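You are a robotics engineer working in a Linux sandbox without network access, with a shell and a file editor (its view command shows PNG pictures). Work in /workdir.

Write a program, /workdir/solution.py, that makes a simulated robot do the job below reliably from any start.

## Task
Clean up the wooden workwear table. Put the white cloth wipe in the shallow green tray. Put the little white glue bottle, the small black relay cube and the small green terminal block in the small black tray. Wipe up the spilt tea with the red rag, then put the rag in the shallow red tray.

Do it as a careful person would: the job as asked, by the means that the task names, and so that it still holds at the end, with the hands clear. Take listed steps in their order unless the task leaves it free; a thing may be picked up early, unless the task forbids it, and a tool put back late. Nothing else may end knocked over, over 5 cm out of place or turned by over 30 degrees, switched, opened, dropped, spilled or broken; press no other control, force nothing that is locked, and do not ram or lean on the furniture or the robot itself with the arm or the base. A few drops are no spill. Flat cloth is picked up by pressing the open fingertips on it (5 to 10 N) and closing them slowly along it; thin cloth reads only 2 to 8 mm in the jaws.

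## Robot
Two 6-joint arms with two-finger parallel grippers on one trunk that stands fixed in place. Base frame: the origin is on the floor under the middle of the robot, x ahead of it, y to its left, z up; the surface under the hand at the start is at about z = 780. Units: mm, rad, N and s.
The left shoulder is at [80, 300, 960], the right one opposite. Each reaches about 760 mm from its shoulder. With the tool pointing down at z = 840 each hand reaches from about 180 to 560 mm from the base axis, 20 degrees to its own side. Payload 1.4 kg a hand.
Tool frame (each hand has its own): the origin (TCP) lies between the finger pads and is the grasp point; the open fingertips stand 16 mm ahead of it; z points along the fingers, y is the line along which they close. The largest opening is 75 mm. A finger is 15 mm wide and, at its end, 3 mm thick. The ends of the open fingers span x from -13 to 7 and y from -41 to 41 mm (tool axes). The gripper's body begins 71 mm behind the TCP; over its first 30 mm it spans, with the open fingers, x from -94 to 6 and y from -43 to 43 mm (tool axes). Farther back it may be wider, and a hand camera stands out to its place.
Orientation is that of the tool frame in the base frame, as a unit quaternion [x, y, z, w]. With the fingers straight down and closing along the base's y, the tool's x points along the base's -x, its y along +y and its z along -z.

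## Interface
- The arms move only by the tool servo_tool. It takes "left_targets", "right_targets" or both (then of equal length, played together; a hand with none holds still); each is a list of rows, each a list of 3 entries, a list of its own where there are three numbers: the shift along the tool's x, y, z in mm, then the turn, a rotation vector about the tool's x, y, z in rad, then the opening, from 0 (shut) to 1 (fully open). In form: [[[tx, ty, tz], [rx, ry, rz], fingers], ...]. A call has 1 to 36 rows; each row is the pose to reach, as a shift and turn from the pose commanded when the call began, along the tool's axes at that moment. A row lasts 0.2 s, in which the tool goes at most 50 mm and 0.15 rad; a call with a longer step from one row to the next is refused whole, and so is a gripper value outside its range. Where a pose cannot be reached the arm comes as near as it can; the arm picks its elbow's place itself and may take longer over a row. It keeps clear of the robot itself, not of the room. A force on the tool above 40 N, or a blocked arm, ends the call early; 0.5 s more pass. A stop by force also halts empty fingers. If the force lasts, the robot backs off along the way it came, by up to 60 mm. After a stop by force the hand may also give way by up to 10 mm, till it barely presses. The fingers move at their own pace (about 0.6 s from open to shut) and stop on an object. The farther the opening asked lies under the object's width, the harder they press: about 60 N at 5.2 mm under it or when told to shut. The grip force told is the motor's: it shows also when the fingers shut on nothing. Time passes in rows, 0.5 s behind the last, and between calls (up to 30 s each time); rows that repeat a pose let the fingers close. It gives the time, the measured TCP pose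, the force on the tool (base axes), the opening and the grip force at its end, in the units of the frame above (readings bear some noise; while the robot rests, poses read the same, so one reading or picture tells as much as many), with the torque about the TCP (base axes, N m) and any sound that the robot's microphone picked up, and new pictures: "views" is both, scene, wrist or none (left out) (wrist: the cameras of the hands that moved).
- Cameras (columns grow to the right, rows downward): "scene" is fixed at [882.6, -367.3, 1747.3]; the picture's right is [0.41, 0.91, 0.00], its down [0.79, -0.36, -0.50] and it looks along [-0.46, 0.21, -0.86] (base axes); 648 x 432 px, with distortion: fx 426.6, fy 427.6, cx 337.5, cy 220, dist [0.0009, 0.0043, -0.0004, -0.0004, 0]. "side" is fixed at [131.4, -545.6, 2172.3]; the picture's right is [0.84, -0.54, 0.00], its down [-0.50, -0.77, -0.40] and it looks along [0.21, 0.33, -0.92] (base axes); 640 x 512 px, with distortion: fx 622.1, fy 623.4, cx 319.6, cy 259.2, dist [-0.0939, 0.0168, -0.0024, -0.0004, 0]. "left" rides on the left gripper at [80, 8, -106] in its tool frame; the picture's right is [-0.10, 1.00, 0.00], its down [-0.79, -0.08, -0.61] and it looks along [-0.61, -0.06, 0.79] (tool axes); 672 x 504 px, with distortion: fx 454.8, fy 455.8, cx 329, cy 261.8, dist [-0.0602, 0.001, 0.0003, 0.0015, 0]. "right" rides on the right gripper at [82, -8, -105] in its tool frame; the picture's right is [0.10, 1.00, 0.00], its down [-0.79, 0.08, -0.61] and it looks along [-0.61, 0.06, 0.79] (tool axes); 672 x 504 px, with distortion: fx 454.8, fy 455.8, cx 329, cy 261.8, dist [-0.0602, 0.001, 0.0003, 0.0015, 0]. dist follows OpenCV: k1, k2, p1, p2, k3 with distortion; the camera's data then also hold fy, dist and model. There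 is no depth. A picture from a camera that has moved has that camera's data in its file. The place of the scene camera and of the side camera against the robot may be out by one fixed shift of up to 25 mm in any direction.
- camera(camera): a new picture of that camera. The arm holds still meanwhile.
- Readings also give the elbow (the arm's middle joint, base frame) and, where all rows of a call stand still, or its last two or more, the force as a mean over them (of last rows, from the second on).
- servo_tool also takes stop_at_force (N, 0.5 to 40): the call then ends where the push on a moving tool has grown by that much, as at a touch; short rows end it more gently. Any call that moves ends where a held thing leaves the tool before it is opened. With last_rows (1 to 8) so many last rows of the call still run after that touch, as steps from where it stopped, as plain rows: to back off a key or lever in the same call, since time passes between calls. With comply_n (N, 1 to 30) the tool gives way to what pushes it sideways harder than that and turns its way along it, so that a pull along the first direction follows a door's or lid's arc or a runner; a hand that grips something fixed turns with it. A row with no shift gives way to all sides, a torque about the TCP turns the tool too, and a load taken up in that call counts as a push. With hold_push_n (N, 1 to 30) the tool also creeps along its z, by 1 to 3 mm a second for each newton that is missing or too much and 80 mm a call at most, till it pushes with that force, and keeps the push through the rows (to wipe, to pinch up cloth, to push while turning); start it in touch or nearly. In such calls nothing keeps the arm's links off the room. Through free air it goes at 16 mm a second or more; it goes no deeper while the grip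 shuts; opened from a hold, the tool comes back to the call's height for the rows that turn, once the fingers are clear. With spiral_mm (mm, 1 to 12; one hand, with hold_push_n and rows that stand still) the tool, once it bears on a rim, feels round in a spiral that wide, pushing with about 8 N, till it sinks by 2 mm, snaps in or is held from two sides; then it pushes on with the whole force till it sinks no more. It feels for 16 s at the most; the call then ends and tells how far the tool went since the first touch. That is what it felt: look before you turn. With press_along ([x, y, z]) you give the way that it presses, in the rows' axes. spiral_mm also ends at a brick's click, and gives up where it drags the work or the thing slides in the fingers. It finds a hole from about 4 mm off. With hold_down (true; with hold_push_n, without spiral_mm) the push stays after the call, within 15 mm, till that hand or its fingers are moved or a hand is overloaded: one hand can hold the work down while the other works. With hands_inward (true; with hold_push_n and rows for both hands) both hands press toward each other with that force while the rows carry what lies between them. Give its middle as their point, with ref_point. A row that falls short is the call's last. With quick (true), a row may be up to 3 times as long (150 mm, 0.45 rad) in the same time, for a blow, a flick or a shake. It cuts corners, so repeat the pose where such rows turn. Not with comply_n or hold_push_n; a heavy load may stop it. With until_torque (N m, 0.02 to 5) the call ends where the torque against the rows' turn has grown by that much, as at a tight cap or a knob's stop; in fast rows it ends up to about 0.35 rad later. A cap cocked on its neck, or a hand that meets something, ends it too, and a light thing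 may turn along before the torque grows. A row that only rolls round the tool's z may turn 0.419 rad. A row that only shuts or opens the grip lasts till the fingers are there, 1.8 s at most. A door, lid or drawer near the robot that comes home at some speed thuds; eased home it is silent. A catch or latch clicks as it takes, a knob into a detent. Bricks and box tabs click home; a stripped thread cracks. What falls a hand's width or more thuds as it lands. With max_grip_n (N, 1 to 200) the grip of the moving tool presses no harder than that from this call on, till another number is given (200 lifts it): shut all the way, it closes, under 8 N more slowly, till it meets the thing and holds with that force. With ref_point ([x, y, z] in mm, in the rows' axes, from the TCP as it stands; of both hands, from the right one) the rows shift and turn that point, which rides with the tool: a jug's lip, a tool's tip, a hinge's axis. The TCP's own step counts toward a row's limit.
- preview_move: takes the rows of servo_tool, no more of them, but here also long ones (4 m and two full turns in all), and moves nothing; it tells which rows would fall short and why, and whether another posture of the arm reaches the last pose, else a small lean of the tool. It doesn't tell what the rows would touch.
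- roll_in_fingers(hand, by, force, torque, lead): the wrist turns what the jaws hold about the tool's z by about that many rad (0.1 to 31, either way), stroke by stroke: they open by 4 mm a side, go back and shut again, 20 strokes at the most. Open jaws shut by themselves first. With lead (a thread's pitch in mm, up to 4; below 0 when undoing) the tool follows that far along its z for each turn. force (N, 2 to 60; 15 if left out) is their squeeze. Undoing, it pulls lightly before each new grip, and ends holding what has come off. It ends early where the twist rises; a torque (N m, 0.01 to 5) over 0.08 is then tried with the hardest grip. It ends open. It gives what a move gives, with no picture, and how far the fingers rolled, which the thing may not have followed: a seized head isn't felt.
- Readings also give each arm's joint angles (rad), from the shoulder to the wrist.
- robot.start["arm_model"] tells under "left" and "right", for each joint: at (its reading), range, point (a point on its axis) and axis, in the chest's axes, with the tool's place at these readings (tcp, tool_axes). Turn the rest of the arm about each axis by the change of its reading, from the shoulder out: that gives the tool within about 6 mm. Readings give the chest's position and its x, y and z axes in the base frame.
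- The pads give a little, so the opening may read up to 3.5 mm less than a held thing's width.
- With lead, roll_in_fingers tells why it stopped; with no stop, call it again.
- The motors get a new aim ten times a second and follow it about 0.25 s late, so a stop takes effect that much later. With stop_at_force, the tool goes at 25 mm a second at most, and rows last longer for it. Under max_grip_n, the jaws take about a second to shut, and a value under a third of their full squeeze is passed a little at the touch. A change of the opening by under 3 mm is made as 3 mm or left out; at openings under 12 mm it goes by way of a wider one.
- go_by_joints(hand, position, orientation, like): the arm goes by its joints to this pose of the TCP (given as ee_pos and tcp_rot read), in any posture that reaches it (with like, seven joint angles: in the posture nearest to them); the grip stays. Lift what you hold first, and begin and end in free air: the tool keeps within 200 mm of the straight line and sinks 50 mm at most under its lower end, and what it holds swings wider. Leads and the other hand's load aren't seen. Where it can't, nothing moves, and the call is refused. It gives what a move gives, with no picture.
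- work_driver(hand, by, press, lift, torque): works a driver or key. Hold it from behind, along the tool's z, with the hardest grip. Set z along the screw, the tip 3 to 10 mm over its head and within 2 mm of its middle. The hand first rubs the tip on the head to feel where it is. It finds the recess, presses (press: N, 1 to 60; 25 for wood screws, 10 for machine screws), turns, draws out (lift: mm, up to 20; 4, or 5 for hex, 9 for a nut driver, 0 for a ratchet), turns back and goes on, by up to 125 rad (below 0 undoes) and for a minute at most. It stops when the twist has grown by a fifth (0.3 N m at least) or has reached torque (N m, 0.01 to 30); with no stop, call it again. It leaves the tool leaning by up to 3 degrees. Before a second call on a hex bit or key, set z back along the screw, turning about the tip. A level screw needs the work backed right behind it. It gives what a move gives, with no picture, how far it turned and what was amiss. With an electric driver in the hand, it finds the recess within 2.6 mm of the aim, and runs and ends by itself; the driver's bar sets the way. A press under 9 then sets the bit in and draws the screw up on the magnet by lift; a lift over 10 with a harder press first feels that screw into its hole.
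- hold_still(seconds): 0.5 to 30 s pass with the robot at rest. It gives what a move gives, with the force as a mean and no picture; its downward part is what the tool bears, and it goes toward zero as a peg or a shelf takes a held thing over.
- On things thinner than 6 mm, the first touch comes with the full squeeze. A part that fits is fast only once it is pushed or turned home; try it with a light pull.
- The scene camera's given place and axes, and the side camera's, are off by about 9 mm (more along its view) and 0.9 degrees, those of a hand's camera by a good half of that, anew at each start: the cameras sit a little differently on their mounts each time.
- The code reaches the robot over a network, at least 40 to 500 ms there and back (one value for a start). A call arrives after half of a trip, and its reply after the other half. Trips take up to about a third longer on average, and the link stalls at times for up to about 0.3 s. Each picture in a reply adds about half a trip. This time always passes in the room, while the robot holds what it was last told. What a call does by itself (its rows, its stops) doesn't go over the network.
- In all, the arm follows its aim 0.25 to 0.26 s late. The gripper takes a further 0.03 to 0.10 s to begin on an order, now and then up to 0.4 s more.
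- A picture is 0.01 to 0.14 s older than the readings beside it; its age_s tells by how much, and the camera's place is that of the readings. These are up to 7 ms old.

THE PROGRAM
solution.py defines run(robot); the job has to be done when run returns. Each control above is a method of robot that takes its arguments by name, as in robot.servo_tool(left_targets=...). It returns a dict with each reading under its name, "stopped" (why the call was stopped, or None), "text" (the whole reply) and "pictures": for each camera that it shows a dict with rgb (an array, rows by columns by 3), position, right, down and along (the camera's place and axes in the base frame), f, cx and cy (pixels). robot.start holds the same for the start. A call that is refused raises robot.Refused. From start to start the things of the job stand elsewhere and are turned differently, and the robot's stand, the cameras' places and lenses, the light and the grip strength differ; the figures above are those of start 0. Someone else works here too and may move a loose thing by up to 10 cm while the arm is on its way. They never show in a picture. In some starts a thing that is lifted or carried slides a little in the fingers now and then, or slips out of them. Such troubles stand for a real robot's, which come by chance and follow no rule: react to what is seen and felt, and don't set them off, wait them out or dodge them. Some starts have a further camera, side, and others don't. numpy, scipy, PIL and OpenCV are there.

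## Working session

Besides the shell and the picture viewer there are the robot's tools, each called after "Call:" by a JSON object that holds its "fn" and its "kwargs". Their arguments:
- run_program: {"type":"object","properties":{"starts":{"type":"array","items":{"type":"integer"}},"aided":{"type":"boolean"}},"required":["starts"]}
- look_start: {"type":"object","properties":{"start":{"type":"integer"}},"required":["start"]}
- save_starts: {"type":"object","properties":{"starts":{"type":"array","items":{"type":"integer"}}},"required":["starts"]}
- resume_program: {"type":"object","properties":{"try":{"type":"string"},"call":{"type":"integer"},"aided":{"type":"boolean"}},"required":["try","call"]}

Start 0 reads:
t: 0.0
left_ee_pos: [306.4, 300.3, 1012.3]
left_tcp_rot: [0.005, 1.0, 0.003, 0.002]
left_ft_force: [0.2, -0.1, -0.2]
left_ft_torque: [0.01, 0.01, 0.0]
left_finger_gap: 74.9
left_finger_force: 0.1
left_joint angles: [0.003, 0.072, 0.0, 1.623, 1.443, 1.578, -0.007]
left_elbow: [99.0, 299.9, 1222.9]
right_ee_pos: [333.5, -299.7, 1011.5]
right_tcp_rot: [-0.001, 1.0, 0.003, 0.003]
right_ft_force: [0.5, -0.6, -0.7]
right_ft_torque: [0.01, -0.02, 0.0]
right_finger_gap: 74.9
right_finger_force: 0.0
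right_joint angles: [-0.002, 0.175, 0.0, 1.51, 1.452, 1.566, -0.003]
right_elbow: [125.9, -300.0, 1219.8]
chest position: [-0.0, -0.0, 960.0]
chest axes: [[1.0, 0.0, 0.0], [0.0, 1.0, 0.0], [0.0, 0.0, 1.0]]
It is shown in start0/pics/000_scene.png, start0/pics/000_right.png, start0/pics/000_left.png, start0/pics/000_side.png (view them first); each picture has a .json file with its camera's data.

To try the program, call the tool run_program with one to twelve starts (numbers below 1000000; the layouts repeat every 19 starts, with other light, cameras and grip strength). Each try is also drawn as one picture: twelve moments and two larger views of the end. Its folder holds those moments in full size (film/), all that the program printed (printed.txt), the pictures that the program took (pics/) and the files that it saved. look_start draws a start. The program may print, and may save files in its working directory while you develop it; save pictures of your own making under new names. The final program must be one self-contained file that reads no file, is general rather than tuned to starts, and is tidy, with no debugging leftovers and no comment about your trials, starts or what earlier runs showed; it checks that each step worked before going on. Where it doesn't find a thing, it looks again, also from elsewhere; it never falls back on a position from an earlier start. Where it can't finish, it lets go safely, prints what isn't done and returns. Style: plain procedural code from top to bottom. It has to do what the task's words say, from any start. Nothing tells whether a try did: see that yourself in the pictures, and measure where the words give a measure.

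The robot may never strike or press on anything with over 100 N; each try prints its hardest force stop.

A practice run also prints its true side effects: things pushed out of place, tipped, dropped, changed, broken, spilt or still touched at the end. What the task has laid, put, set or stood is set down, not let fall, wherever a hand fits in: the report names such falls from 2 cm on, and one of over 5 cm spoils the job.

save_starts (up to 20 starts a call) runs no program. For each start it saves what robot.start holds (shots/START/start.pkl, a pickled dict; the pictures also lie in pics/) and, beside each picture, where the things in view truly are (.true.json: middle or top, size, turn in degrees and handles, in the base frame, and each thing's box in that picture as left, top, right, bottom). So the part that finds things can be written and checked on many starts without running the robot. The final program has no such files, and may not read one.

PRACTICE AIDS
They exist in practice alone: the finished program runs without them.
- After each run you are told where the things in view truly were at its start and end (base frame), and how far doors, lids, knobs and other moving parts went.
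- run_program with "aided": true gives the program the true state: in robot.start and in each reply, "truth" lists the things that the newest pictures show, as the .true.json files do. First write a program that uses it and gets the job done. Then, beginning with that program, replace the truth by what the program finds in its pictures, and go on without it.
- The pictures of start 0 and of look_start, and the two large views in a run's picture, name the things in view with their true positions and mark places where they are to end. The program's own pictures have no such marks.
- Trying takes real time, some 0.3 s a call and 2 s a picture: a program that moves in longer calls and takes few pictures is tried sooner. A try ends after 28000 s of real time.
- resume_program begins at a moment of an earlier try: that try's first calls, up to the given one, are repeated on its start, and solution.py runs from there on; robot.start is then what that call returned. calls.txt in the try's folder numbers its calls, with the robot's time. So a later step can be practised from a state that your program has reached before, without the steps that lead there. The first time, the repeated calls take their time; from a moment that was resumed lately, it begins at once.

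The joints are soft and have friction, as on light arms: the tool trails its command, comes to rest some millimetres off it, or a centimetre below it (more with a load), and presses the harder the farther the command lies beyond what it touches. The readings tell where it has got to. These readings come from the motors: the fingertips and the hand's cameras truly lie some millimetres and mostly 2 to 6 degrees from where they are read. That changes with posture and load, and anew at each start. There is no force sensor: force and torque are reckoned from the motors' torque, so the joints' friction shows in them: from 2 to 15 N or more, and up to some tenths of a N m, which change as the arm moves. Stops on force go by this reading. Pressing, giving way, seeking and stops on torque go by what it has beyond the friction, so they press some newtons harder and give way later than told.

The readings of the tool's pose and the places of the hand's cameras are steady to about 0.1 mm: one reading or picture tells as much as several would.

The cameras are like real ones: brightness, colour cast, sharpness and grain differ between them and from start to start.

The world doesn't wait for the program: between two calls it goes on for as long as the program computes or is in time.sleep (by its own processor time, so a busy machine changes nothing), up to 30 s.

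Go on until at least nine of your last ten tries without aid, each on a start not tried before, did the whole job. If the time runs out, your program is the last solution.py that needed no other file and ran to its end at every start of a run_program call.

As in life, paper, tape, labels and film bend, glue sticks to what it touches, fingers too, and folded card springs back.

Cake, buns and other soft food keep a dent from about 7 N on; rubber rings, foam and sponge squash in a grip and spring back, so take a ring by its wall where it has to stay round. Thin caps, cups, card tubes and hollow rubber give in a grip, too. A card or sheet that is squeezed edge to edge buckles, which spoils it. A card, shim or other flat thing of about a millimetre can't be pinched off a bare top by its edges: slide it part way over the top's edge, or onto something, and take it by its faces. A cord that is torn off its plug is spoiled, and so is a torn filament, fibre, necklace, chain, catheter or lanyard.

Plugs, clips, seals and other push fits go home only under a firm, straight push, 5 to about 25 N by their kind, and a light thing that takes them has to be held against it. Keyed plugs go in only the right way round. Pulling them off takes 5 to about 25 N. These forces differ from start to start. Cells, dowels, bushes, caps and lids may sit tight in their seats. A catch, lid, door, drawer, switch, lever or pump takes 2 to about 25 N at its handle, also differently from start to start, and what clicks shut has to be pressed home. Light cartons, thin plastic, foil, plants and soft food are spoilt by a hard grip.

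```bash
cd /workdir; ls -laR . | head -50; cat start0/pics/*.json; nproc; free -g; python3 -c "import cv2, scipy, numpy; print(cv2.__version__, scipy.__version__, numpy.__version__)"; pip list 2>/dev/null
```

```text
.:
total 16
drwxr-xr-x  4 agent agent 4096 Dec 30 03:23 .
drwxr-xr-x 22 root  root  4096 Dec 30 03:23 ..
drwxr-xr-x  2 agent agent 4096 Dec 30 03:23 pics
drwxr-xr-x  3 agent agent 4096 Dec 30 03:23 start0

./pics:
total 8
drwxr-xr-x 2 agent agent 4096 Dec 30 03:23 .
drwxr-xr-x 4 agent agent 4096 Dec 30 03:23 ..

./start0:
total 12
drwxr-xr-x 3 agent agent 4096 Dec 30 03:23 .
drwxr-xr-x 4 agent agent 4096 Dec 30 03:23 ..
drwxr-xr-x 2 agent agent 4096 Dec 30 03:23 pics

./start0/pics:
total 1672
drwxr-xr-x 2 agent agent   4096 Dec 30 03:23 .
drwxr-xr-x 3 agent agent   4096 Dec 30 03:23 ..
-rw-r--r-- 1 agent agent    274 Jan  1  1970 000_left.json
-rw-r--r-- 1 agent agent 340929 Jan  1  1970 000_left.png
-rw-r--r-- 1 agent agent    274 Jan  1  1970 000_right.json
-rw-r--r-- 1 agent agent 415733 Jan  1  1970 000_right.png
-rw-r--r-- 1 agent agent    272 Jan  1  1970 000_scene.json
-rw-r--r-- 1 agent agent 392518 Jan  1  1970 000_scene.png
-rw-r--r-- 1 agent agent    274 Jan  1  1970 000_side.json
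-rw-r--r-- 1 agent agent 529023 Jan  1  1970 000_side.png
{"position": [226.2, 308.2, 1119.0], "right": [0.1073, 0.9942, 0.0059], "down": [0.7849, -0.0884, 0.6133], "along": [0.6103, -0.0612, -0.7898], "f": 454.8, "cx": 329.0, "cy": 261.8, "fy": 455.8, "dist": [-0.0602, 0.001, 0.0003, 0.0015, 0], "model": "radial", "age_s": 0.021}{"position": [250.9, -308.5, 1114.7], "right": [-0.1007, 0.9949, 0.0035], "down": [0.7837, 0.0771, 0.6163], "along": [0.6129, 0.0648, -0.7875], "f": 454.8, "cx": 329.0, "cy": 261.8, "fy": 455.8, "dist": [-0.0602, 0.001, 0.0003, 0.0015, 0], "model": "radial", "age_s": 0.021}{"position": [882.6, -367.3, 1747.3], "right": [0.4111, 0.9116, 0.0], "down": [0.7876, -0.3552, -0.5035], "along": [-0.459, 0.207, -0.864], "f": 426.6, "cx": 337.5, "cy": 220.0, "fy": 427.6, "dist": [0.0009, 0.0043, -0.0004, -0.0004, 0], "model": "radial", "age_s": 0.027}{"position": [131.4, -545.6, 2172.3], "right": [0.841, -0.541, 0.0], "down": [-0.4965, -0.7718, -0.3974], "along": [0.215, 0.3342, -0.9176], "f": 622.1, "cx": 319.6, "cy": 259.2, "fy": 623.4, "dist": [-0.0939, 0.0168, -0.0024, -0.0004, 0], "model": "radial", "age_s": 0.021}2
               total        used        free      shared  buff/cache   available
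Mem:               3           0           3           0           0           3
Swap:              0           0           0
4.12.0 1.16.1 2.3.5
```

View /workdir/start0/pics/000_scene.png

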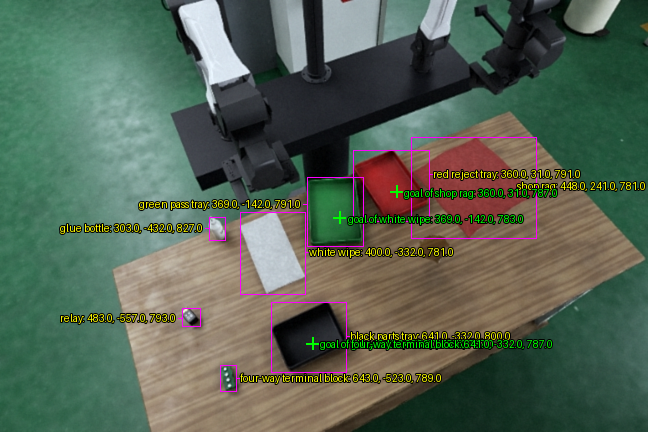

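View /workdir/start0/pics/000_right.png

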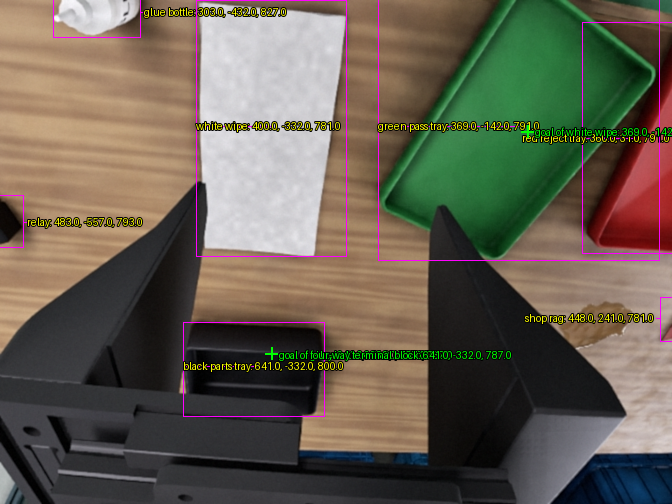

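View /workdir/start0/pics/000_left.png

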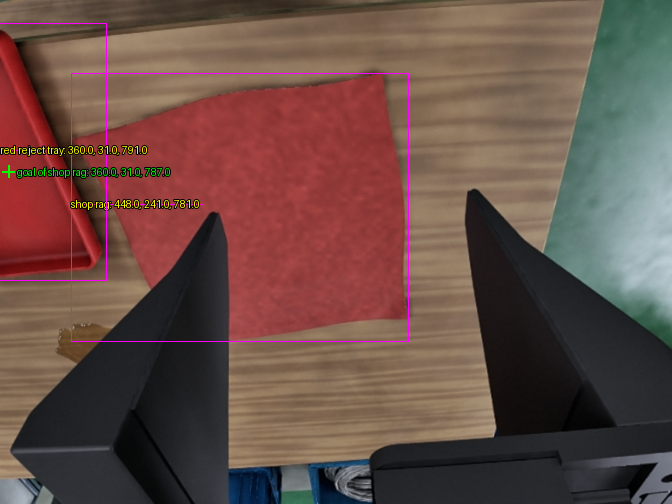

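View /workdir/start0/pics/000_side.png

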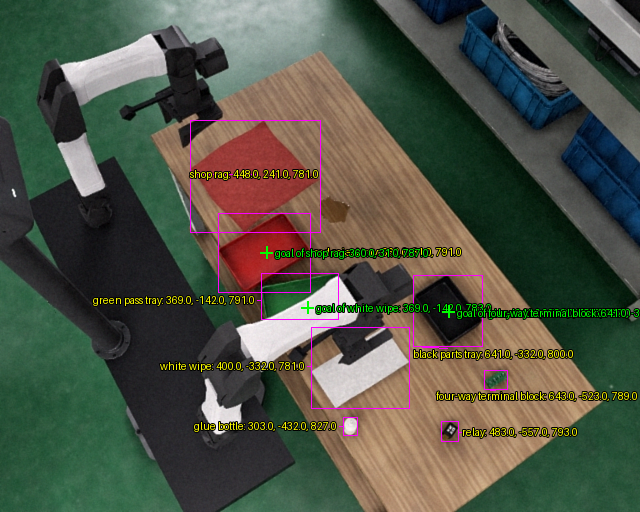

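Call:
{"fn": "save_starts", "kwargs": {"starts": [0,1,2,3,4,5,6,7,8,9,10,11,12,13,14,15,16,17,18]}}

```text
shots/0: start.pkl, pics/000_scene.true.json, pics/000_right.true.json, pics/000_left.true.json, pics/000_side.true.json
shots/1: start.pkl, pics/000_scene.true.json, pics/000_right.true.json, pics/000_left.true.json, pics/000_side.true.json
shots/2: start.pkl, pics/000_scene.true.json, pics/000_right.true.json, pics/000_left.true.json, pics/000_side.true.json
shots/3: start.pkl, pics/000_scene.true.json, pics/000_right.true.json, pics/000_left.true.json, pics/000_side.true.json
shots/4: start.pkl, pics/000_scene.true.json, pics/000_right.true.json, pics/000_left.true.json, pics/000_side.true.json
shots/5: start.pkl, pics/000_scene.true.json, pics/000_right.true.json, pics/000_left.true.json, pics/000_side.true.json
shots/6: start.pkl, pics/000_scene.true.json, pics/000_right.true.json, pics/000_left.true.json, pics/000_side.true.json
shots/7: start.pkl, pics/000_scene.true.json, pics/000_right.true.json, pics/000_left.true.json, pics/000_side.true.json
shots/8: start.pkl, pics/000_scene.true.json, pics/000_right.true.json, pics/000_left.true.json, pics/000_side.true.json
shots/9: start.pkl, pics/000_scene.true.json, pics/000_right.true.json, pics/000_left.true.json, pics/000_side.true.json
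shots/10: start.pkl, pics/000_scene.true.json, pics/000_right.true.json, pics/000_left.true.json, pics/000_side.true.json
shots/11: start.pkl, pics/000_scene.true.json, pics/000_right.true.json, pics/000_left.true.json, pics/000_side.true.json
shots/12: start.pkl, pics/000_scene.true.json, pics/000_right.true.json, pics/000_left.true.json, pics/000_side.true.json
shots/13: start.pkl, pics/000_scene.true.json, pics/000_right.true.json, pics/000_left.true.json, pics/000_side.true.json
shots/14: start.pkl, pics/000_scene.true.json, pics/000_right.true.json, pics/000_left.true.json, pics/000_side.true.json
shots/15: start.pkl, pics/000_scene.true.json, pics/000_right.true.json, pics/000_left.true.json, pics/000_side.true.json
shots/16: start.pkl, pics/000_scene.true.json, pics/000_right.true.json, pics/000_left.true.json, pics/000_side.true.json
shots/17: start.pkl, pics/000_scene.true.json, pics/000_right.true.json, pics/000_left.true.json, pics/000_side.true.json
shots/18: start.pkl, pics/000_scene.true.json, pics/000_right.true.json, pics/000_left.true.json, pics/000_side.true.json
```

```bash
cd /workdir; ls shots/0 shots/0/pics; cat shots/0/pics/000_scene.true.json; echo; python3 -c "
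import pickle
d=pickle.load(open('shots/0/start.pkl','rb'))
for k,v in d.items():
    if k=='pictures':
        for c,p in v.items(): print(c,{a:(b if a!='rgb' else b.shape) for a,b in p.items()})
    else: print(k,':',v)
"
```

```text
shots/0:
pics
start.pkl

shots/0/pics:
000_left.json
000_left.png
000_left.true.json
000_right.json
000_right.png
000_right.true.json
000_scene.json
000_scene.png
000_scene.true.json
000_side.json
000_side.png
000_side.true.json
{"time_s": 0.0, "things": [{"name": "white wipe", "centre": [400.0, -332.0, 781.0], "corners": [[299.0, -279.0, 781.0], [301.0, -379.0, 781.0], [501.0, -381.0, 781.0], [500.0, -282.0, 781.0]], "top_z": 788.0, "own_corners": [[501.0, -381.0, 781.0], [499.0, -381.0, 783.0], [301.0, -376.0, 782.0], [301.0, -379.0, 781.0]], "lies_open": 0.52, "box": [240, 212, 305, 294]}, {"name": "green pass tray", "top": [369.0, -142.0, 783.0], "size": [174.0, 114.0], "yaw": -21.0}, {"name": "glue bottle", "centre": [303.0, -432.0, 827.0], "size": [28.0, 27.0, 95.0], "yaw": -173.0, "tilt": 0, "foot_top_z": [780.0, 875.0], "box": [209, 217, 225, 240]}, {"name": "black parts tray", "centre": [641.0, -332.0, 800.0], "size": [140.0, 100.0, 40.0], "yaw": 90.0, "tilt": 0, "foot_top_z": [780.0, 820.0], "box": [271, 302, 346, 372]}, {"name": "relay", "centre": [483.0, -557.0, 793.0], "size": [28.0, 22.0, 26.0], "yaw": -160.0, "tilt": 0, "foot_top_z": [780.0, 806.0], "box": [182, 308, 200, 326]}, {"name": "four-way terminal block", "centre": [643.0, -523.0, 789.0], "size": [48.0, 22.0, 18.0], "yaw": 177.0, "tilt": 0, "foot_top_z": [780.0, 798.0], "box": [220, 365, 236, 391]}, {"name": "shop rag", "centre": [448.0, 241.0, 781.0], "corners": [[318.0, 345.0, 782.0], [346.0, 107.0, 781.0], [587.0, 134.0, 782.0], [558.0, 371.0, 784.0]], "top_z":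 785.0, "own_corners": [[587.0, 134.0, 782.0], [558.0, 371.0, 784.0], [318.0, 345.0, 782.0], [346.0, 107.0, 781.0]], "lies_open": 1.0, "box": [411, 137, 536, 238]}, {"name": "red reject tray", "centre": [360.0, 31.0, 791.0], "size": [190.0, 130.0, 22.0], "yaw": 1.0, "tilt": 0, "foot_top_z": [780.0, 802.0], "box": [353, 150, 429, 221]}, {"name": "green pass tray", "centre": [369.0, -142.0, 791.0], "size": [190.0, 130.0, 22.0], "yaw": -21.0, "tilt": 0, "foot_top_z": [780.0, 802.0], "box": [307, 177, 363, 246]}]}
stopped : None
text : t: 0.0
left_ee_pos: [306.4, 300.3, 1012.3]
left_tcp_rot: [0.005, 1.0, 0.003, 0.002]
left_ft_force: [0.2, -0.1, -0.2]
left_ft_torque: [0.01, 0.01, 0.0]
left_finger_gap: 74.9
left_finger_force: 0.1
left_joint angles: [0.003, 0.072, 0.0, 1.623, 1.443, 1.578, -0.007]
left_elbow: [99.0, 299.9, 1222.9]
right_ee_pos: [333.5, -299.7, 1011.5]
right_tcp_rot: [-0.001, 1.0, 0.003, 0.003]
right_ft_force: [0.5, -0.6, -0.7]
right_ft_torque: [0.01, -0.02, 0.0]
right_finger_gap: 74.9
right_finger_force: 0.0
right_joint angles: [-0.002, 0.175, 0.0, 1.51, 1.452, 1.566, -0.003]
right_elbow: [125.9, -300.0, 1219.8]
chest position: [-0.0, -0.0, 960.0]
chest axes: [[1.0, 0.0, 0.0], [0.0, 1.0, 0.0], [0.0, 0.0, 1.0]]
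t : 0.0
left_ee_pos : [306.4, 300.3, 1012.3]
left_tcp_rot : [0.005, 1.0, 0.003, 0.002]
left_ft_force : [0.2, -0.1, -0.2]
left_ft_torque : [0.01, 0.01, 0.0]
left_finger_gap : 74.9
left_finger_force : 0.1
left_joint angles : [0.003, 0.072, 0.0, 1.623, 1.443, 1.578, -0.007]
left_elbow : [99.0, 299.9, 1222.9]
right_ee_pos : [333.5, -299.7, 1011.5]
right_tcp_rot : [-0.001, 1.0, 0.003, 0.003]
right_ft_force : [0.5, -0.6, -0.7]
right_ft_torque : [0.01, -0.02, 0.0]
right_finger_gap : 74.9
right_finger_force : 0.0
right_joint angles : [-0.002, 0.175, 0.0, 1.51, 1.452, 1.566, -0.003]
right_elbow : [125.9, -300.0, 1219.8]
chest position : [-0.0, -0.0, 960.0]
chest axes : [[1.0, 0.0, 0.0], [0.0, 1.0, 0.0], [0.0, 0.0, 1.0]]
scene {'position': array([ 882.6, -367.3, 1747.3]), 'right': array([0.4111, 0.9116, 0.    ]), 'down': array([ 0.7876, -0.3552, -0.5035]), 'along': array([-0.459,  0.207, -0.864]), 'f': 426.6, 'cx': 337.5, 'cy': 220.0, 'fy': 427.6, 'dist': array([ 0.0009,  0.0043, -0.0004, -0.0004,  0.    ]), 'model': 'radial', 'age_s': 0.027, 'rgb': (432, 648, 3)}
right {'position': array([ 250.9, -308.5, 1114.7]), 'right': array([-0.1007,  0.9949,  0.0035]), 'down': array([0.7837, 0.0771, 0.6163]), 'along': array([ 0.6129,  0.0648, -0.7875]), 'f': 454.8, 'cx': 329.0, 'cy': 261.8, 'fy': 455.8, 'dist': array([-0.0602,  0.001 ,  0.0003,  0.0015,  0.    ]), 'model': 'radial', 'age_s': 0.021, 'rgb': (504, 672, 3)}
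left {'position': array([ 226.2,  308.2, 1119. ]), 'right': array([0.1073, 0.9942, 0.0059]), 'down': array([ 0.7849, -0.0884,  0.6133]), 'along': array([ 0.6103, -0.0612, -0.7898]), 'f': 454.8, 'cx': 329.0, 'cy': 261.8, 'fy': 455.8, 'dist': array([-0.0602,  0.001 ,  0.0003,  0.0015,  0.    ]), 'model': 'radial', 'age_s': 0.021, 'rgb': (504, 672, 3)}
side {'position': array([ 131.4, -545.6, 2172.3]), 'right': array([ 0.841, -0.541,  0.   ]), 'down': array([-0.4965, -0.7718, -0.3974]), 'along': array([ 0.215 ,  0.3342, -0.9176]), 'f': 622.1, 'cx': 319.6, 'cy': 259.2, 'fy': 623.4, 'dist': array([-0.0939,  0.0168, -0.0024, -0.0004,  0.    ]), 'model': 'radial', 'age_s': 0.021, 'rgb': (512, 640, 3)}
arm_model : {'left': {'at': [0.00436, 0.07156, 0.0, 1.62246, 1.44356, 1.57778, -0.00663], 'range': [[-2.58309, 3.01942], [-1.53589, 2.05949], [0.0, 0.0], [0.03491, 3.05433], [-1.53589, 1.53589], [0.03491, 3.10669], [-2.05949, 2.05949]], 'point': [[60.0, 300.0, -40.9], [80.0, 299.9, 0.0], [80.0, 299.9, 0.0], [98.9, 299.8, 263.3], [349.4, 298.7, 292.8], [389.2, 298.6, 218.9], [349.8, 299.0, 183.5]], 'axis': [[0.0, 0.0, -1.0], [0.0043, 1.0, 0.0], [0.0, 0.0, 0.0], [0.0043, 1.0, 0.0], [0.0043, 1.0, 0.0], [1.0, -0.0043, 0.0041], [-0.0041, -0.0069, 1.0]], 'slides': [False, False, False, False, False, False, False], 'tcp': [306.3, 300.4, 52.3], 'tool_axes': [[-0.9999, 0.0109, -0.004], [0.0109, 0.9999, 0.0069], [0.0041, 0.0069, -1.0]]}, 'right': {'at': [-0.00209, 0.17401, 0.0, 1.50919, 1.45159, 1.56573, -0.00401], 'range': [[-2.58309, 3.01942], [-1.53589, 2.05949], [0.0, 0.0], [0.03491, 3.05433], [-1.53589, 1.53589], [0.03491, 3.10669], [-2.05949, 2.05949]], 'point': [[60.0, -300.0, -40.9], [80.0, -300.0, 0.0], [80.0, -300.0, 0.0], [125.7, -300.1, 260.0], [375.9, -300.6, 292.2], [415.9, -300.7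, 218.4], [376.6, -300.5, 182.9]], 'axis': [[0.0, 0.0, 1.0], [0.002, 1.0, 0.0], [0.0, 0.0, 0.0], [0.002, 1.0, 0.0], [0.002, 1.0, 0.0], [-1.0, 0.002, -0.0068], [0.0068, 0.0051, -1.0]], 'slides': [False, False, False, False, False, False, False], 'tcp': [333.5, -299.9, 51.6], 'tool_axes': [[-1.0, -0.002, -0.0069], [-0.002, 1.0, 0.0051], [0.0068, 0.0051, -1.0]]}}
```

```bash
cd /workdir; mkdir -p dev; cat > dev/mont.py <<'E'
import pickle,cv2,numpy as np,sys
def mont(ims,cols,out,sc=1):
    h=max(i.shape[0] for i in ims);w=max(i.shape[1] for i in ims)
    rows=(len(ims)+cols-1)//cols
    M=np.zeros((rows*h,cols*w,3),np.uint8)
    for k,i in enumerate(ims):
        M[(k//cols)*h:(k//cols)*h+i.shape[0],(k%cols)*w:(k%cols)*w+i.shape[1]]=i
    if sc!=1: M=cv2.resize(M,None,fx=sc,fy=sc,interpolation=cv2.INTER_AREA)
    cv2.imwrite(out,M[...,::-1])
if __name__=='__main__':
    S=[pickle.load(open(f'shots/{s}/start.pkl','rb')) for s in range(19)]
    for a,b in((0,9),(9,19)):
        ims=[]
        for s in range(a,b):
            i=S[s]['pictures']['scene']['rgb'].copy();cv2.putText(i,str(s),(5,25),0,1,(255,255,0),2);ims.append(i)
        mont(ims,3,f'dev/scene{a}.png')
    for s,d in enumerate(S):
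        print(s,{c:(p['rgb'].shape[:2],p['position'].round(),p['f'],p['model']) for c,p in d['pictures'].items() if c in('scene','side')},d['left_ee_pos'],d['right_ee_pos'],d['chest position'])
E
python3 dev/mont.py; python3 -c "
import json
for s in range(19):
    print('---',s)
    T={}
    for c in ('scene','side','left','right'):
        try: d=json.load(open(f'shots/{s}/pics/000_{c}.true.json'))
        except: continue
        for t in d['things']:
            if 'centre' in t: T[t['name']]=t
    for n,t in sorted(T.items()): print('  ',n,t['centre'],t.get('size'),t.get('yaw'),t.get('tilt'),t.get('corners',''),t.get('top_z',''))
"
```

```text
0 {'scene': ((432, 648), array([ 883., -367., 1747.]), 426.6, 'radial'), 'side': ((512, 640), array([ 131., -546., 2172.]), 622.1, 'radial')} [306.4, 300.3, 1012.3] [333.5, -299.7, 1011.5] [-0.0, -0.0, 960.0]
1 {'scene': ((432, 648), array([1122., -167., 1452.]), 520.6, 'radial'), 'side': ((512, 640), array([ 659., -166., 1807.]), 448.6, 'radial')} [272.8, 25.4, 1011.7] [290.7, -266.3, 1011.1] [0.0, -0.0, 960.0]
2 {'scene': ((432, 648), array([ 974.,  333., 1693.]), 505.1, 'radial'), 'side': ((512, 640), array([ 670., -151., 1883.]), 450.2, 'radial')} [269.1, 34.5, 1013.3] [319.6, -230.2, 1011.3] [-0.0, 0.1, 959.8]
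3 {'scene': ((432, 648), array([ 707., -555., 1602.]), 381.3, 'radial'), 'side': ((512, 640), array([ 531.,  -27., 2218.]), 597.0, 'radial')} [306.5, 299.9, 1011.3] [321.2, -227.8, 1011.1] [0.0, -0.2, 960.0]
4 {'scene': ((432, 648), array([ 606.,  508., 1722.]), 416.6, 'radial'), 'side': ((512, 640), array([ 603., -214., 1878.]), 434.4, 'radial')} [269.1, 42.8, 1012.4] [343.7, -245.0, 1011.7] [-0.1, -0.2, 960.2]
5 {'scene': ((432, 648), array([1086.,  381., 1415.]), 506.3, 'radial'), 'side': ((512, 640), array([ 563.,  -81., 1852.]), 480.0, 'radial')} [306.4, 298.2, 1032.9] [275.2, -189.2, 1032.7] [0.1, -0.1, 960.1]
6 {'scene': ((432, 648), array([1053., -222., 1602.]), 460.0, 'radial'), 'side': ((512, 640), array([ 348., -167., 2230.]), 536.2, 'radial')} [263.1, 68.9, 1012.5] [285.9, -170.4, 1011.0] [0.0, -0.0, 960.0]
7 {'scene': ((432, 648), array([ 929.,  412., 1574.]), 518.0, 'radial'), 'side': ((512, 640), array([ 446., -342., 1856.]), 379.6, 'radial')} [269.4, 37.3, 1012.5] [279.4, -277.4, 1010.9] [0.2, 0.0, 960.1]
8 {'scene': ((432, 648), array([1206., -169., 1476.]), 488.9, 'radial'), 'side': ((512, 640), array([ 534., -223., 1899.]), 452.6, 'radial')} [306.2, 300.6, 1011.0] [300.3, -254.3, 1011.1] [-0.1, 0.2, 960.0]
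9 {'scene': ((432, 648), array([1309.,  576., 1667.]), 600.6, 'radial'), 'side': ((512, 640), array([ 555., -226., 2230.]), 588.9, 'radial')} [305.8, 298.2, 1011.6] [315.3, -237.5, 1011.8] [-0.1, 0.1, 960.0]
10 {'scene': ((432, 648), array([1234., -131., 1442.]), 536.9, 'radial'), 'side': ((512, 640), array([ 660., -416., 2178.]), 501.0, 'radial')} [265.3, 67.3, 1011.5] [321.3, -229.4, 1011.6] [-0.2, -0.0, 960.1]
11 {'scene': ((432, 648), array([ 873., -292., 1722.]), 443.0, 'radial'), 'side': ((512, 640), array([ 487., -453., 2176.]), 496.7, 'radial')} [270.8, 22.0, 1011.4] [276.1, -281.6, 1010.7] [-0.0, 0.2, 960.1]
12 {'scene': ((432, 648), array([1.192e+03, 1.000e+00, 1.489e+03]), 527.6, 'radial'), 'side': ((512, 640), array([ 4.870e+02, -1.000e+00,  1.886e+03]), 435.4, 'radial')} [274.2, 24.5, 1012.4] [289.3, -268.2, 1010.9] [0.1, -0.0, 960.0]
13 {'scene': ((432, 648), array([1051., -484., 1435.]), 514.6, 'radial'), 'side': ((512, 640), array([ 546.,  212., 1875.]), 462.3, 'radial')} [270.6, 20.8, 1011.4] [291.2, -265.0, 1010.9] [-0.1, 0.0, 960.0]
14 {'scene': ((432, 648), array([ 707.,  511., 1654.]), 488.5, 'radial'), 'side': ((512, 640), array([ 618., -271., 1811.]), 453.6, 'radial')} [265.8, 59.5, 1011.8] [311.0, -242.4, 1011.0] [0.1, 0.0, 960.0]
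15 {'scene': ((432, 648), array([ 874., -302., 1698.]), 384.0, 'radial'), 'side': ((512, 640), array([ 599.,  223., 1830.]), 463.5, 'radial')} [269.8, 42.1, 1012.2] [290.4, -265.9, 1010.9] [-0.1, -0.1, 960.0]
16 {'scene': ((432, 648), array([ 933.,   40., 1722.]), 479.9, 'radial'), 'side': ((512, 640), array([ 558.,  -34., 2237.]), 579.2, 'radial')} [305.2, 298.1, 1010.6] [306.7, -247.8, 1011.2] [-0.0, -0.0, 959.9]
17 {'scene': ((432, 648), array([1374., -177., 1763.]), 600.6, 'radial'), 'side': ((512, 640), array([ 541.,  220., 2198.]), 615.9, 'radial')} [264.1, 72.4, 1011.2] [307.0, -248.4, 1011.3] [-0.1, 0.1, 960.0]
18 {'scene': ((432, 648), array([ 725.,  527., 1610.]), 477.1, 'radial'), 'side': ((512, 640), array([ 732., -157., 1847.]), 442.8, 'radial')} [304.9, 299.8, 1033.0] [284.5, -310.9, 1033.9] [-0.1, 0.1, 960.0]
--- 0
   black parts tray [641.0, -332.0, 800.0] [140.0, 100.0, 40.0] 90.0 0  
   four-way terminal block [643.0, -523.0, 789.0] [48.0, 22.0, 18.0] 177.0 0  
   glue bottle [303.0, -432.0, 827.0] [28.0, 27.0, 95.0] -173.0 0  
   green pass tray [369.0, -142.0, 791.0] [190.0, 130.0, 22.0] -21.0 0  
   red reject tray [360.0, 31.0, 791.0] [190.0, 130.0, 22.0] 1.0 0  
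   relay [483.0, -557.0, 793.0] [28.0, 22.0, 26.0] -160.0 0  
   shop rag [448.0, 241.0, 781.0] None None None [[318.0, 345.0, 782.0], [346.0, 107.0, 781.0], [587.0, 134.0, 782.0], [558.0, 371.0, 784.0]] 785.0
   white wipe [400.0, -332.0, 781.0] None None None [[299.0, -279.0, 781.0], [301.0, -379.0, 781.0], [501.0, -381.0, 781.0], [500.0, -282.0, 781.0]] 788.0
--- 1
   black parts tray [627.0, -90.0, 800.0] [140.0, 100.0, 40.0] 83.0 0  
   four-way terminal block [635.0, -344.0, 789.0] [48.0, 22.0, 18.0] -68.0 0  
   glue bottle [303.0, -464.0, 827.0] [28.0, 27.0, 95.0] -2.0 0  
   green pass tray [396.0, -126.0, 791.0] [190.0, 130.0, 22.0] 8.0 0  
   red reject tray [390.0, 50.0, 791.0] [190.0, 130.0, 22.0] -180.0 0  
   relay [491.0, -386.0, 793.0] [28.0, 22.0, 26.0] -17.0 0  
   shop rag [448.0, 291.0, 781.0] None None None [[318.0, 395.0, 782.0], [346.0, 157.0, 781.0], [587.0, 184.0, 782.0], [558.0, 421.0, 784.0]] 785.0
   white wipe [400.0, -282.0, 781.0] None None None [[299.0, -229.0, 781.0], [301.0, -329.0, 781.0], [501.0, -331.0, 781.0], [500.0, -232.0, 781.0]] 788.0
--- 2
   black parts tray [714.0, -211.0, 800.0] [140.0, 100.0, 40.0] -55.0 0  
   four-way terminal block [621.0, -336.0, 789.0] [48.0, 22.0, 18.0] 22.0 0  
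   glue bottle [400.0, -442.0, 827.0] [28.0, 27.0, 95.0] 134.0 0  
   green pass tray [346.0, -128.0, 791.0] [190.0, 130.0, 22.0] -5.0 0  
   red reject tray [390.0, 50.0, 791.0] [190.0, 130.0, 22.0] -180.0 0  
   relay [564.0, -473.0, 793.0] [28.0, 22.0, 26.0] -85.0 0  
   shop rag [448.0, 291.0, 781.0] None None None [[318.0, 395.0, 782.0], [346.0, 157.0, 781.0], [587.0, 184.0, 782.0], [558.0, 421.0, 784.0]] 785.0
   white wipe [400.0, -282.0, 781.0] None None None [[299.0, -229.0, 781.0], [301.0, -329.0, 781.0], [501.0, -331.0, 781.0], [500.0, -232.0, 781.0]] 788.0
--- 3
   black parts tray [611.0, -179.0, 800.0] [140.0, 100.0, 40.0] 33.0 0  
   four-way terminal block [598.0, -384.0, 789.0] [48.0, 22.0, 18.0] 15.0 0  
   glue bottle [386.0, -363.0, 827.0] [28.0, 27.0, 95.0] -112.0 0  
   green pass tray [399.0, -113.0, 791.0] [190.0, 130.0, 22.0] 1.0 0  
   red reject tray [390.0, 50.0, 791.0] [190.0, 130.0, 22.0] -180.0 0  
   relay [323.0, -394.0, 793.0] [28.0, 22.0, 26.0] 84.0 0  
   shop rag [448.0, 291.0, 781.0] None None None [[318.0, 395.0, 782.0], [346.0, 157.0, 781.0], [587.0, 184.0, 782.0], [558.0, 421.0, 784.0]] 785.0
   white wipe [400.0, -282.0, 781.0] None None None [[299.0, -229.0, 781.0], [301.0, -329.0, 781.0], [501.0, -331.0, 781.0], [500.0, -232.0, 781.0]] 788.0
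--- 4
   black parts tray [666.0, -231.0, 800.0] [140.0, 100.0, 40.0] -25.0 0  
   four-way terminal block [606.0, -427.0, 789.0] [48.0, 22.0, 18.0] -46.0 0  
   glue bottle [437.0, -510.0, 827.0] [28.0, 27.0, 95.0] -66.0 0  
   green pass tray [440.0, -120.0, 791.0] [190.0, 130.0, 22.0] 180.0 0  
   red reject tray [410.0, 37.0, 791.0] [190.0, 130.0, 22.0] -171.0 0  
   relay [540.0, -425.0, 793.0] [28.0, 22.0, 26.0] -105.0 0  
   shop rag [498.0, 291.0, 781.0] None None None [[368.0, 395.0, 782.0], [396.0, 157.0, 781.0], [637.0, 184.0, 782.0], [608.0, 421.0, 784.0]] 785.0
   white wipe [450.0, -282.0, 781.0] None None None [[349.0, -229.0, 781.0], [351.0, -329.0, 781.0], [551.0, -331.0, 781.0], [550.0, -232.0, 781.0]] 788.0
--- 5
   black parts tray [617.0, -215.0, 800.0] [140.0, 100.0, 40.0] -22.0 0  
   four-way terminal block [628.0, -374.0, 789.0] [48.0, 22.0, 18.0] -116.0 0  
   glue bottle [503.0, -452.0, 827.0] [28.0, 27.0, 95.0] -6.0 0  
   green pass tray [390.0, -120.0, 791.0] [190.0, 130.0, 22.0] 180.0 0  
   red reject tray [374.0, 51.0, 791.0] [190.0, 130.0, 22.0] 18.0 0  
   relay [331.0, -349.0, 793.0] [28.0, 22.0, 26.0] 167.0 0  
   shop rag [448.0, 291.0, 781.0] None None None [[318.0, 395.0, 782.0], [346.0, 157.0, 781.0], [587.0, 184.0, 782.0], [558.0, 421.0, 784.0]] 785.0
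   white wipe [400.0, -282.0, 781.0] None None None [[299.0, -229.0, 781.0], [301.0, -329.0, 781.0], [501.0, -331.0, 781.0], [500.0, -232.0, 781.0]] 788.0
--- 6
   black parts tray [708.0, -152.0, 800.0] [140.0, 100.0, 40.0] -79.0 0  
   four-way terminal block [531.0, -328.0, 789.0] [48.0, 22.0, 18.0] 81.0 0  
   glue bottle [305.0, -416.0, 827.0] [28.0, 27.0, 95.0] 111.0 0  
   green pass tray [366.0, -61.0, 791.0] [190.0, 130.0, 22.0] 173.0 0  
   red reject tray [392.0, 126.0, 791.0] [190.0, 130.0, 22.0] -174.0 0  
   relay [462.0, -387.0, 793.0] [28.0, 22.0, 26.0] -117.0 0  
   shop rag [448.0, 342.0, 781.0] None None None [[318.0, 445.0, 782.0], [346.0, 208.0, 781.0], [587.0, 235.0, 782.0], [557.0, 472.0, 784.0]] 785.0
   white wipe [400.0, -232.0, 781.0] None None None [[300.0, -179.0, 781.0], [301.0, -279.0, 781.0], [501.0, -281.0, 781.0], [501.0, -181.0, 781.0]] 788.0
--- 7
   black parts tray [588.0, -80.0, 800.0] [140.0, 100.0, 40.0] -129.0 0  
   four-way terminal block [484.0, -500.0, 789.0] [48.0, 22.0, 18.0] -128.0 0  
   glue bottle [257.0, -353.0, 827.0] [28.0, 27.0, 95.0] -123.0 0  
   green pass tray [340.0, -120.0, 791.0] [190.0, 130.0, 22.0] 180.0 0  
   red reject tray [328.0, 43.0, 791.0] [190.0, 130.0, 22.0] 6.0 0  
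   relay [382.0, -445.0, 793.0] [28.0, 22.0, 26.0] -38.0 0  
   shop rag [398.0, 291.0, 781.0] None None None [[268.0, 395.0, 782.0], [296.0, 157.0, 781.0], [537.0, 184.0, 782.0], [508.0, 421.0, 784.0]] 785.0
   white wipe [350.0, -282.0, 781.0] None None None [[249.0, -229.0, 781.0], [251.0, -329.0, 781.0], [451.0, -331.0, 781.0], [450.0, -232.0, 781.0]] 788.0
--- 8
   black parts tray [616.0, -317.0, 800.0] [140.0, 100.0, 40.0] 139.0 0  
   four-way terminal block [596.0, -483.0, 789.0] [48.0, 22.0, 18.0] -107.0 0  
   glue bottle [321.0, -456.0, 827.0] [28.0, 27.0, 95.0] 145.0 0  
   green pass tray [390.0, -120.0, 791.0] [190.0, 130.0, 22.0] -180.0 0  
   red reject tray [358.0, 37.0, 791.0] [190.0, 130.0, 22.0] -175.0 0  
   relay [465.0, -550.0, 793.0] [28.0, 22.0, 26.0] -61.0 0  
   shop rag [448.0, 292.0, 781.0] None None None [[318.0, 395.0, 782.0], [346.0, 158.0, 781.0], [587.0, 185.0, 782.0], [557.0, 422.0, 784.0]] 785.0
   white wipe [400.0, -282.0, 781.0] None None None [[300.0, -229.0, 781.0], [301.0, -329.0, 781.0], [501.0, -331.0, 781.0], [501.0, -231.0, 781.0]] 788.0
--- 9
   black parts tray [647.0, -187.0, 800.0] [140.0, 100.0, 40.0] -65.0 0  
   four-way terminal block [557.0, -478.0, 789.0] [48.0, 22.0, 18.0] -66.0 0  
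   glue bottle [363.0, -492.0, 827.0] [28.0, 27.0, 95.0] 47.0 0  
   green pass tray [434.0, -131.0, 791.0] [190.0, 130.0, 22.0] -20.0 0  
   red reject tray [390.0, 50.0, 791.0] [190.0, 130.0, 22.0] -180.0 0  
   relay [315.0, -392.0, 793.0] [28.0, 22.0, 26.0] -161.0 0  
   shop rag [448.0, 291.0, 781.0] None None None [[318.0, 395.0, 782.0], [346.0, 157.0, 781.0], [587.0, 184.0, 782.0], [558.0, 421.0, 784.0]] 785.0
   white wipe [400.0, -282.0, 781.0] None None None [[299.0, -229.0, 781.0], [301.0, -329.0, 781.0], [501.0, -331.0, 781.0], [500.0, -232.0, 781.0]] 788.0
--- 10
   black parts tray [649.0, -160.0, 800.0] [140.0, 100.0, 40.0] -41.0 0  
   four-way terminal block [612.0, -450.0, 789.0] [48.0, 22.0, 18.0] -109.0 0  
   glue bottle [328.0, -321.0, 827.0] [28.0, 27.0, 95.0] -27.0 0  
   green pass tray [442.0, -67.0, 791.0] [190.0, 130.0, 22.0] -2.0 0  
   red reject tray [367.0, 108.0, 791.0] [190.0, 130.0, 22.0] 167.0 0  
   relay [390.0, -404.0, 793.0] [28.0, 22.0, 26.0] 101.0 0  
   shop rag [448.0, 341.0, 781.0] None None None [[318.0, 445.0, 782.0], [346.0, 207.0, 781.0], [587.0, 234.0, 782.0], [558.0, 471.0, 784.0]] 785.0
   white wipe [400.0, -232.0, 781.0] None None None [[299.0, -179.0, 781.0], [301.0, -279.0, 781.0], [501.0, -281.0, 781.0], [500.0, -182.0, 781.0]] 788.0
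--- 11
   black parts tray [656.0, -162.0, 800.0] [140.0, 100.0, 40.0] -8.0 0  
   four-way terminal block [465.0, -478.0, 789.0] [48.0, 22.0, 18.0] -82.0 0  
   glue bottle [266.0, -414.0, 827.0] [28.0, 27.0, 95.0] 35.0 0  
   green pass tray [340.0, -120.0, 791.0] [190.0, 130.0, 22.0] 180.0 0  
   red reject tray [340.0, 50.0, 791.0] [190.0, 130.0, 22.0] -180.0 0  
   relay [342.0, -378.0, 793.0] [28.0, 22.0, 26.0] -30.0 0  
   shop rag [398.0, 291.0, 781.0] None None None [[268.0, 395.0, 782.0], [296.0, 157.0, 781.0], [537.0, 184.0, 782.0], [508.0, 421.0, 784.0]] 785.0
   white wipe [350.0, -282.0, 781.0] None None None [[249.0, -229.0, 781.0], [251.0, -329.0, 781.0], [451.0, -331.0, 781.0], [450.0, -232.0, 781.0]] 788.0
--- 12
   black parts tray [662.0, -107.0, 800.0] [140.0, 100.0, 40.0] 9.0 0  
   four-way terminal block [604.0, -391.0, 789.0] [48.0, 22.0, 18.0] -9.0 0  
   glue bottle [357.0, -508.0, 827.0] [28.0, 27.0, 95.0] -7.0 0  
   green pass tray [465.0, -128.0, 791.0] [190.0, 130.0, 22.0] -178.0 0  
   red reject tray [431.0, 48.0, 791.0] [190.0, 130.0, 22.0] -171.0 0  
   relay [546.0, -391.0, 793.0] [28.0, 22.0, 26.0] -149.0 0  
   shop rag [498.0, 291.0, 781.0] None None None [[368.0, 395.0, 782.0], [396.0, 157.0, 781.0], [637.0, 184.0, 782.0], [608.0, 421.0, 784.0]] 785.0
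   white wipe [450.0, -282.0, 781.0] None None None [[349.0, -229.0, 781.0], [351.0, -329.0, 781.0], [551.0, -331.0, 781.0], [550.0, -232.0, 781.0]] 788.0
--- 13
   black parts tray [635.0, -171.0, 800.0] [140.0, 100.0, 40.0] -153.0 0  
   four-way terminal block [507.0, -373.0, 789.0] [48.0, 22.0, 18.0] -2.0 0  
   glue bottle [310.0, -322.0, 827.0] [28.0, 27.0, 95.0] 163.0 0  
   green pass tray [448.0, -66.0, 791.0] [190.0, 130.0, 22.0] -86.0 0  
   red reject tray [327.0, 125.0, 791.0] [190.0, 130.0, 22.0] -178.0 0  
   relay [403.0, -451.0, 793.0] [28.0, 22.0, 26.0] 158.0 0  
   shop rag [398.0, 341.0, 781.0] None None None [[268.0, 445.0, 782.0], [296.0, 207.0, 781.0], [537.0, 234.0, 782.0], [508.0, 471.0, 784.0]] 785.0
   white wipe [350.0, -232.0, 781.0] None None None [[249.0, -179.0, 781.0], [251.0, -279.0, 781.0], [451.0, -281.0, 781.0], [450.0, -182.0, 781.0]] 788.0
--- 14
   black parts tray [622.0, -143.0, 800.0] [140.0, 100.0, 40.0] -66.0 0  
   four-way terminal block [559.0, -299.0, 789.0] [48.0, 22.0, 18.0] -82.0 0  
   glue bottle [503.0, -448.0, 827.0] [28.0, 27.0, 95.0] 66.0 0  
   green pass tray [409.0, -127.0, 791.0] [190.0, 130.0, 22.0] 165.0 0  
   red reject tray [364.0, 61.0, 791.0] [190.0, 130.0, 22.0] 179.0 0  
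   relay [383.0, -436.0, 793.0] [28.0, 22.0, 26.0] 114.0 0  
   shop rag [448.0, 291.0, 781.0] None None None [[318.0, 395.0, 782.0], [346.0, 157.0, 781.0], [587.0, 184.0, 782.0], [558.0, 421.0, 784.0]] 785.0
   white wipe [400.0, -282.0, 781.0] None None None [[299.0, -229.0, 781.0], [301.0, -329.0, 781.0], [501.0, -331.0, 781.0], [500.0, -232.0, 781.0]] 788.0
--- 15
   black parts tray [711.0, -246.0, 800.0] [140.0, 100.0, 40.0] -160.0 0  
   four-way terminal block [577.0, -238.0, 789.0] [48.0, 22.0, 18.0] 15.0 0  
   glue bottle [341.0, -400.0, 827.0] [28.0, 27.0, 95.0] 159.0 0  
   green pass tray [361.0, -102.0, 791.0] [190.0, 130.0, 22.0] -2.0 0  
   red reject tray [364.0, 67.0, 791.0] [190.0, 130.0, 22.0] -172.0 0  
   relay [480.0, -400.0, 793.0] [28.0, 22.0, 26.0] -70.0 0  
   shop rag [448.0, 291.0, 781.0] None None None [[318.0, 395.0, 782.0], [346.0, 157.0, 781.0], [587.0, 184.0, 782.0], [558.0, 421.0, 784.0]] 785.0
   white wipe [400.0, -282.0, 781.0] None None None [[299.0, -229.0, 781.0], [301.0, -329.0, 781.0], [501.0, -331.0, 781.0], [500.0, -232.0, 781.0]] 788.0
--- 16
   black parts tray [620.0, -119.0, 800.0] [140.0, 100.0, 40.0] 77.0 0  
   four-way terminal block [437.0, -377.0, 789.0] [48.0, 22.0, 18.0] -109.0 0  
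   glue bottle [327.0, -511.0, 827.0] [28.0, 27.0, 95.0] 121.0 0  
   green pass tray [409.0, -127.0, 791.0] [190.0, 130.0, 22.0] -93.0 0  
   red reject tray [390.0, 50.0, 791.0] [190.0, 130.0, 22.0] -180.0 0  
   relay [559.0, -455.0, 793.0] [28.0, 22.0, 26.0] -72.0 0  
   shop rag [448.0, 292.0, 781.0] None None None [[318.0, 395.0, 782.0], [346.0, 158.0, 781.0], [587.0, 185.0, 782.0], [557.0, 422.0, 784.0]] 785.0
   white wipe [400.0, -282.0, 781.0] None None None [[300.0, -229.0, 781.0], [301.0, -329.0, 781.0], [501.0, -331.0, 781.0], [501.0, -231.0, 781.0]] 788.0
--- 17
   black parts tray [700.0, -152.0, 800.0] [140.0, 100.0, 40.0] 116.0 0  
   four-way terminal block [468.0, -303.0, 789.0] [48.0, 22.0, 18.0] 174.0 0  
   glue bottle [331.0, -304.0, 827.0] [28.0, 27.0, 95.0] -129.0 0  
   green pass tray [444.0, -74.0, 791.0] [190.0, 130.0, 22.0] 19.0 0  
   red reject tray [390.0, 100.0, 791.0] [190.0, 130.0, 22.0] -180.0 0  
   relay [533.0, -384.0, 793.0] [28.0, 22.0, 26.0] -2.0 0  
   shop rag [448.0, 342.0, 781.0] None None None [[318.0, 445.0, 782.0], [346.0, 208.0, 781.0], [587.0, 235.0, 782.0], [557.0, 472.0, 784.0]] 785.0
   white wipe [400.0, -232.0, 781.0] None None None [[300.0, -179.0, 781.0], [301.0, -279.0, 781.0], [501.0, -281.0, 781.0], [501.0, -181.0, 781.0]] 788.0
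--- 18
   black parts tray [588.0, -162.0, 800.0] [140.0, 100.0, 40.0] 156.0 0  
   four-way terminal block [546.0, -470.0, 789.0] [48.0, 22.0, 18.0] 83.0 0  
   glue bottle [332.0, -585.0, 827.0] [28.0, 27.0, 95.0] 175.0 0  
   green pass tray [390.0, -170.0, 791.0] [190.0, 130.0, 22.0] 180.0 0  
   red reject tray [390.0, 0.0, 791.0] [190.0, 130.0, 22.0] -180.0 0  
   relay [527.0, -375.0, 793.0] [28.0, 22.0, 26.0] -113.0 0  
   shop rag [448.0, 241.0, 781.0] None None None [[318.0, 345.0, 782.0], [346.0, 107.0, 781.0], [587.0, 134.0, 782.0], [558.0, 371.0, 784.0]] 785.0
   white wipe [400.0, -332.0, 781.0] None None None [[299.0, -279.0, 781.0], [301.0, -379.0, 781.0], [501.0, -381.0, 781.0], [500.0, -282.0, 781.0]] 788.0
```

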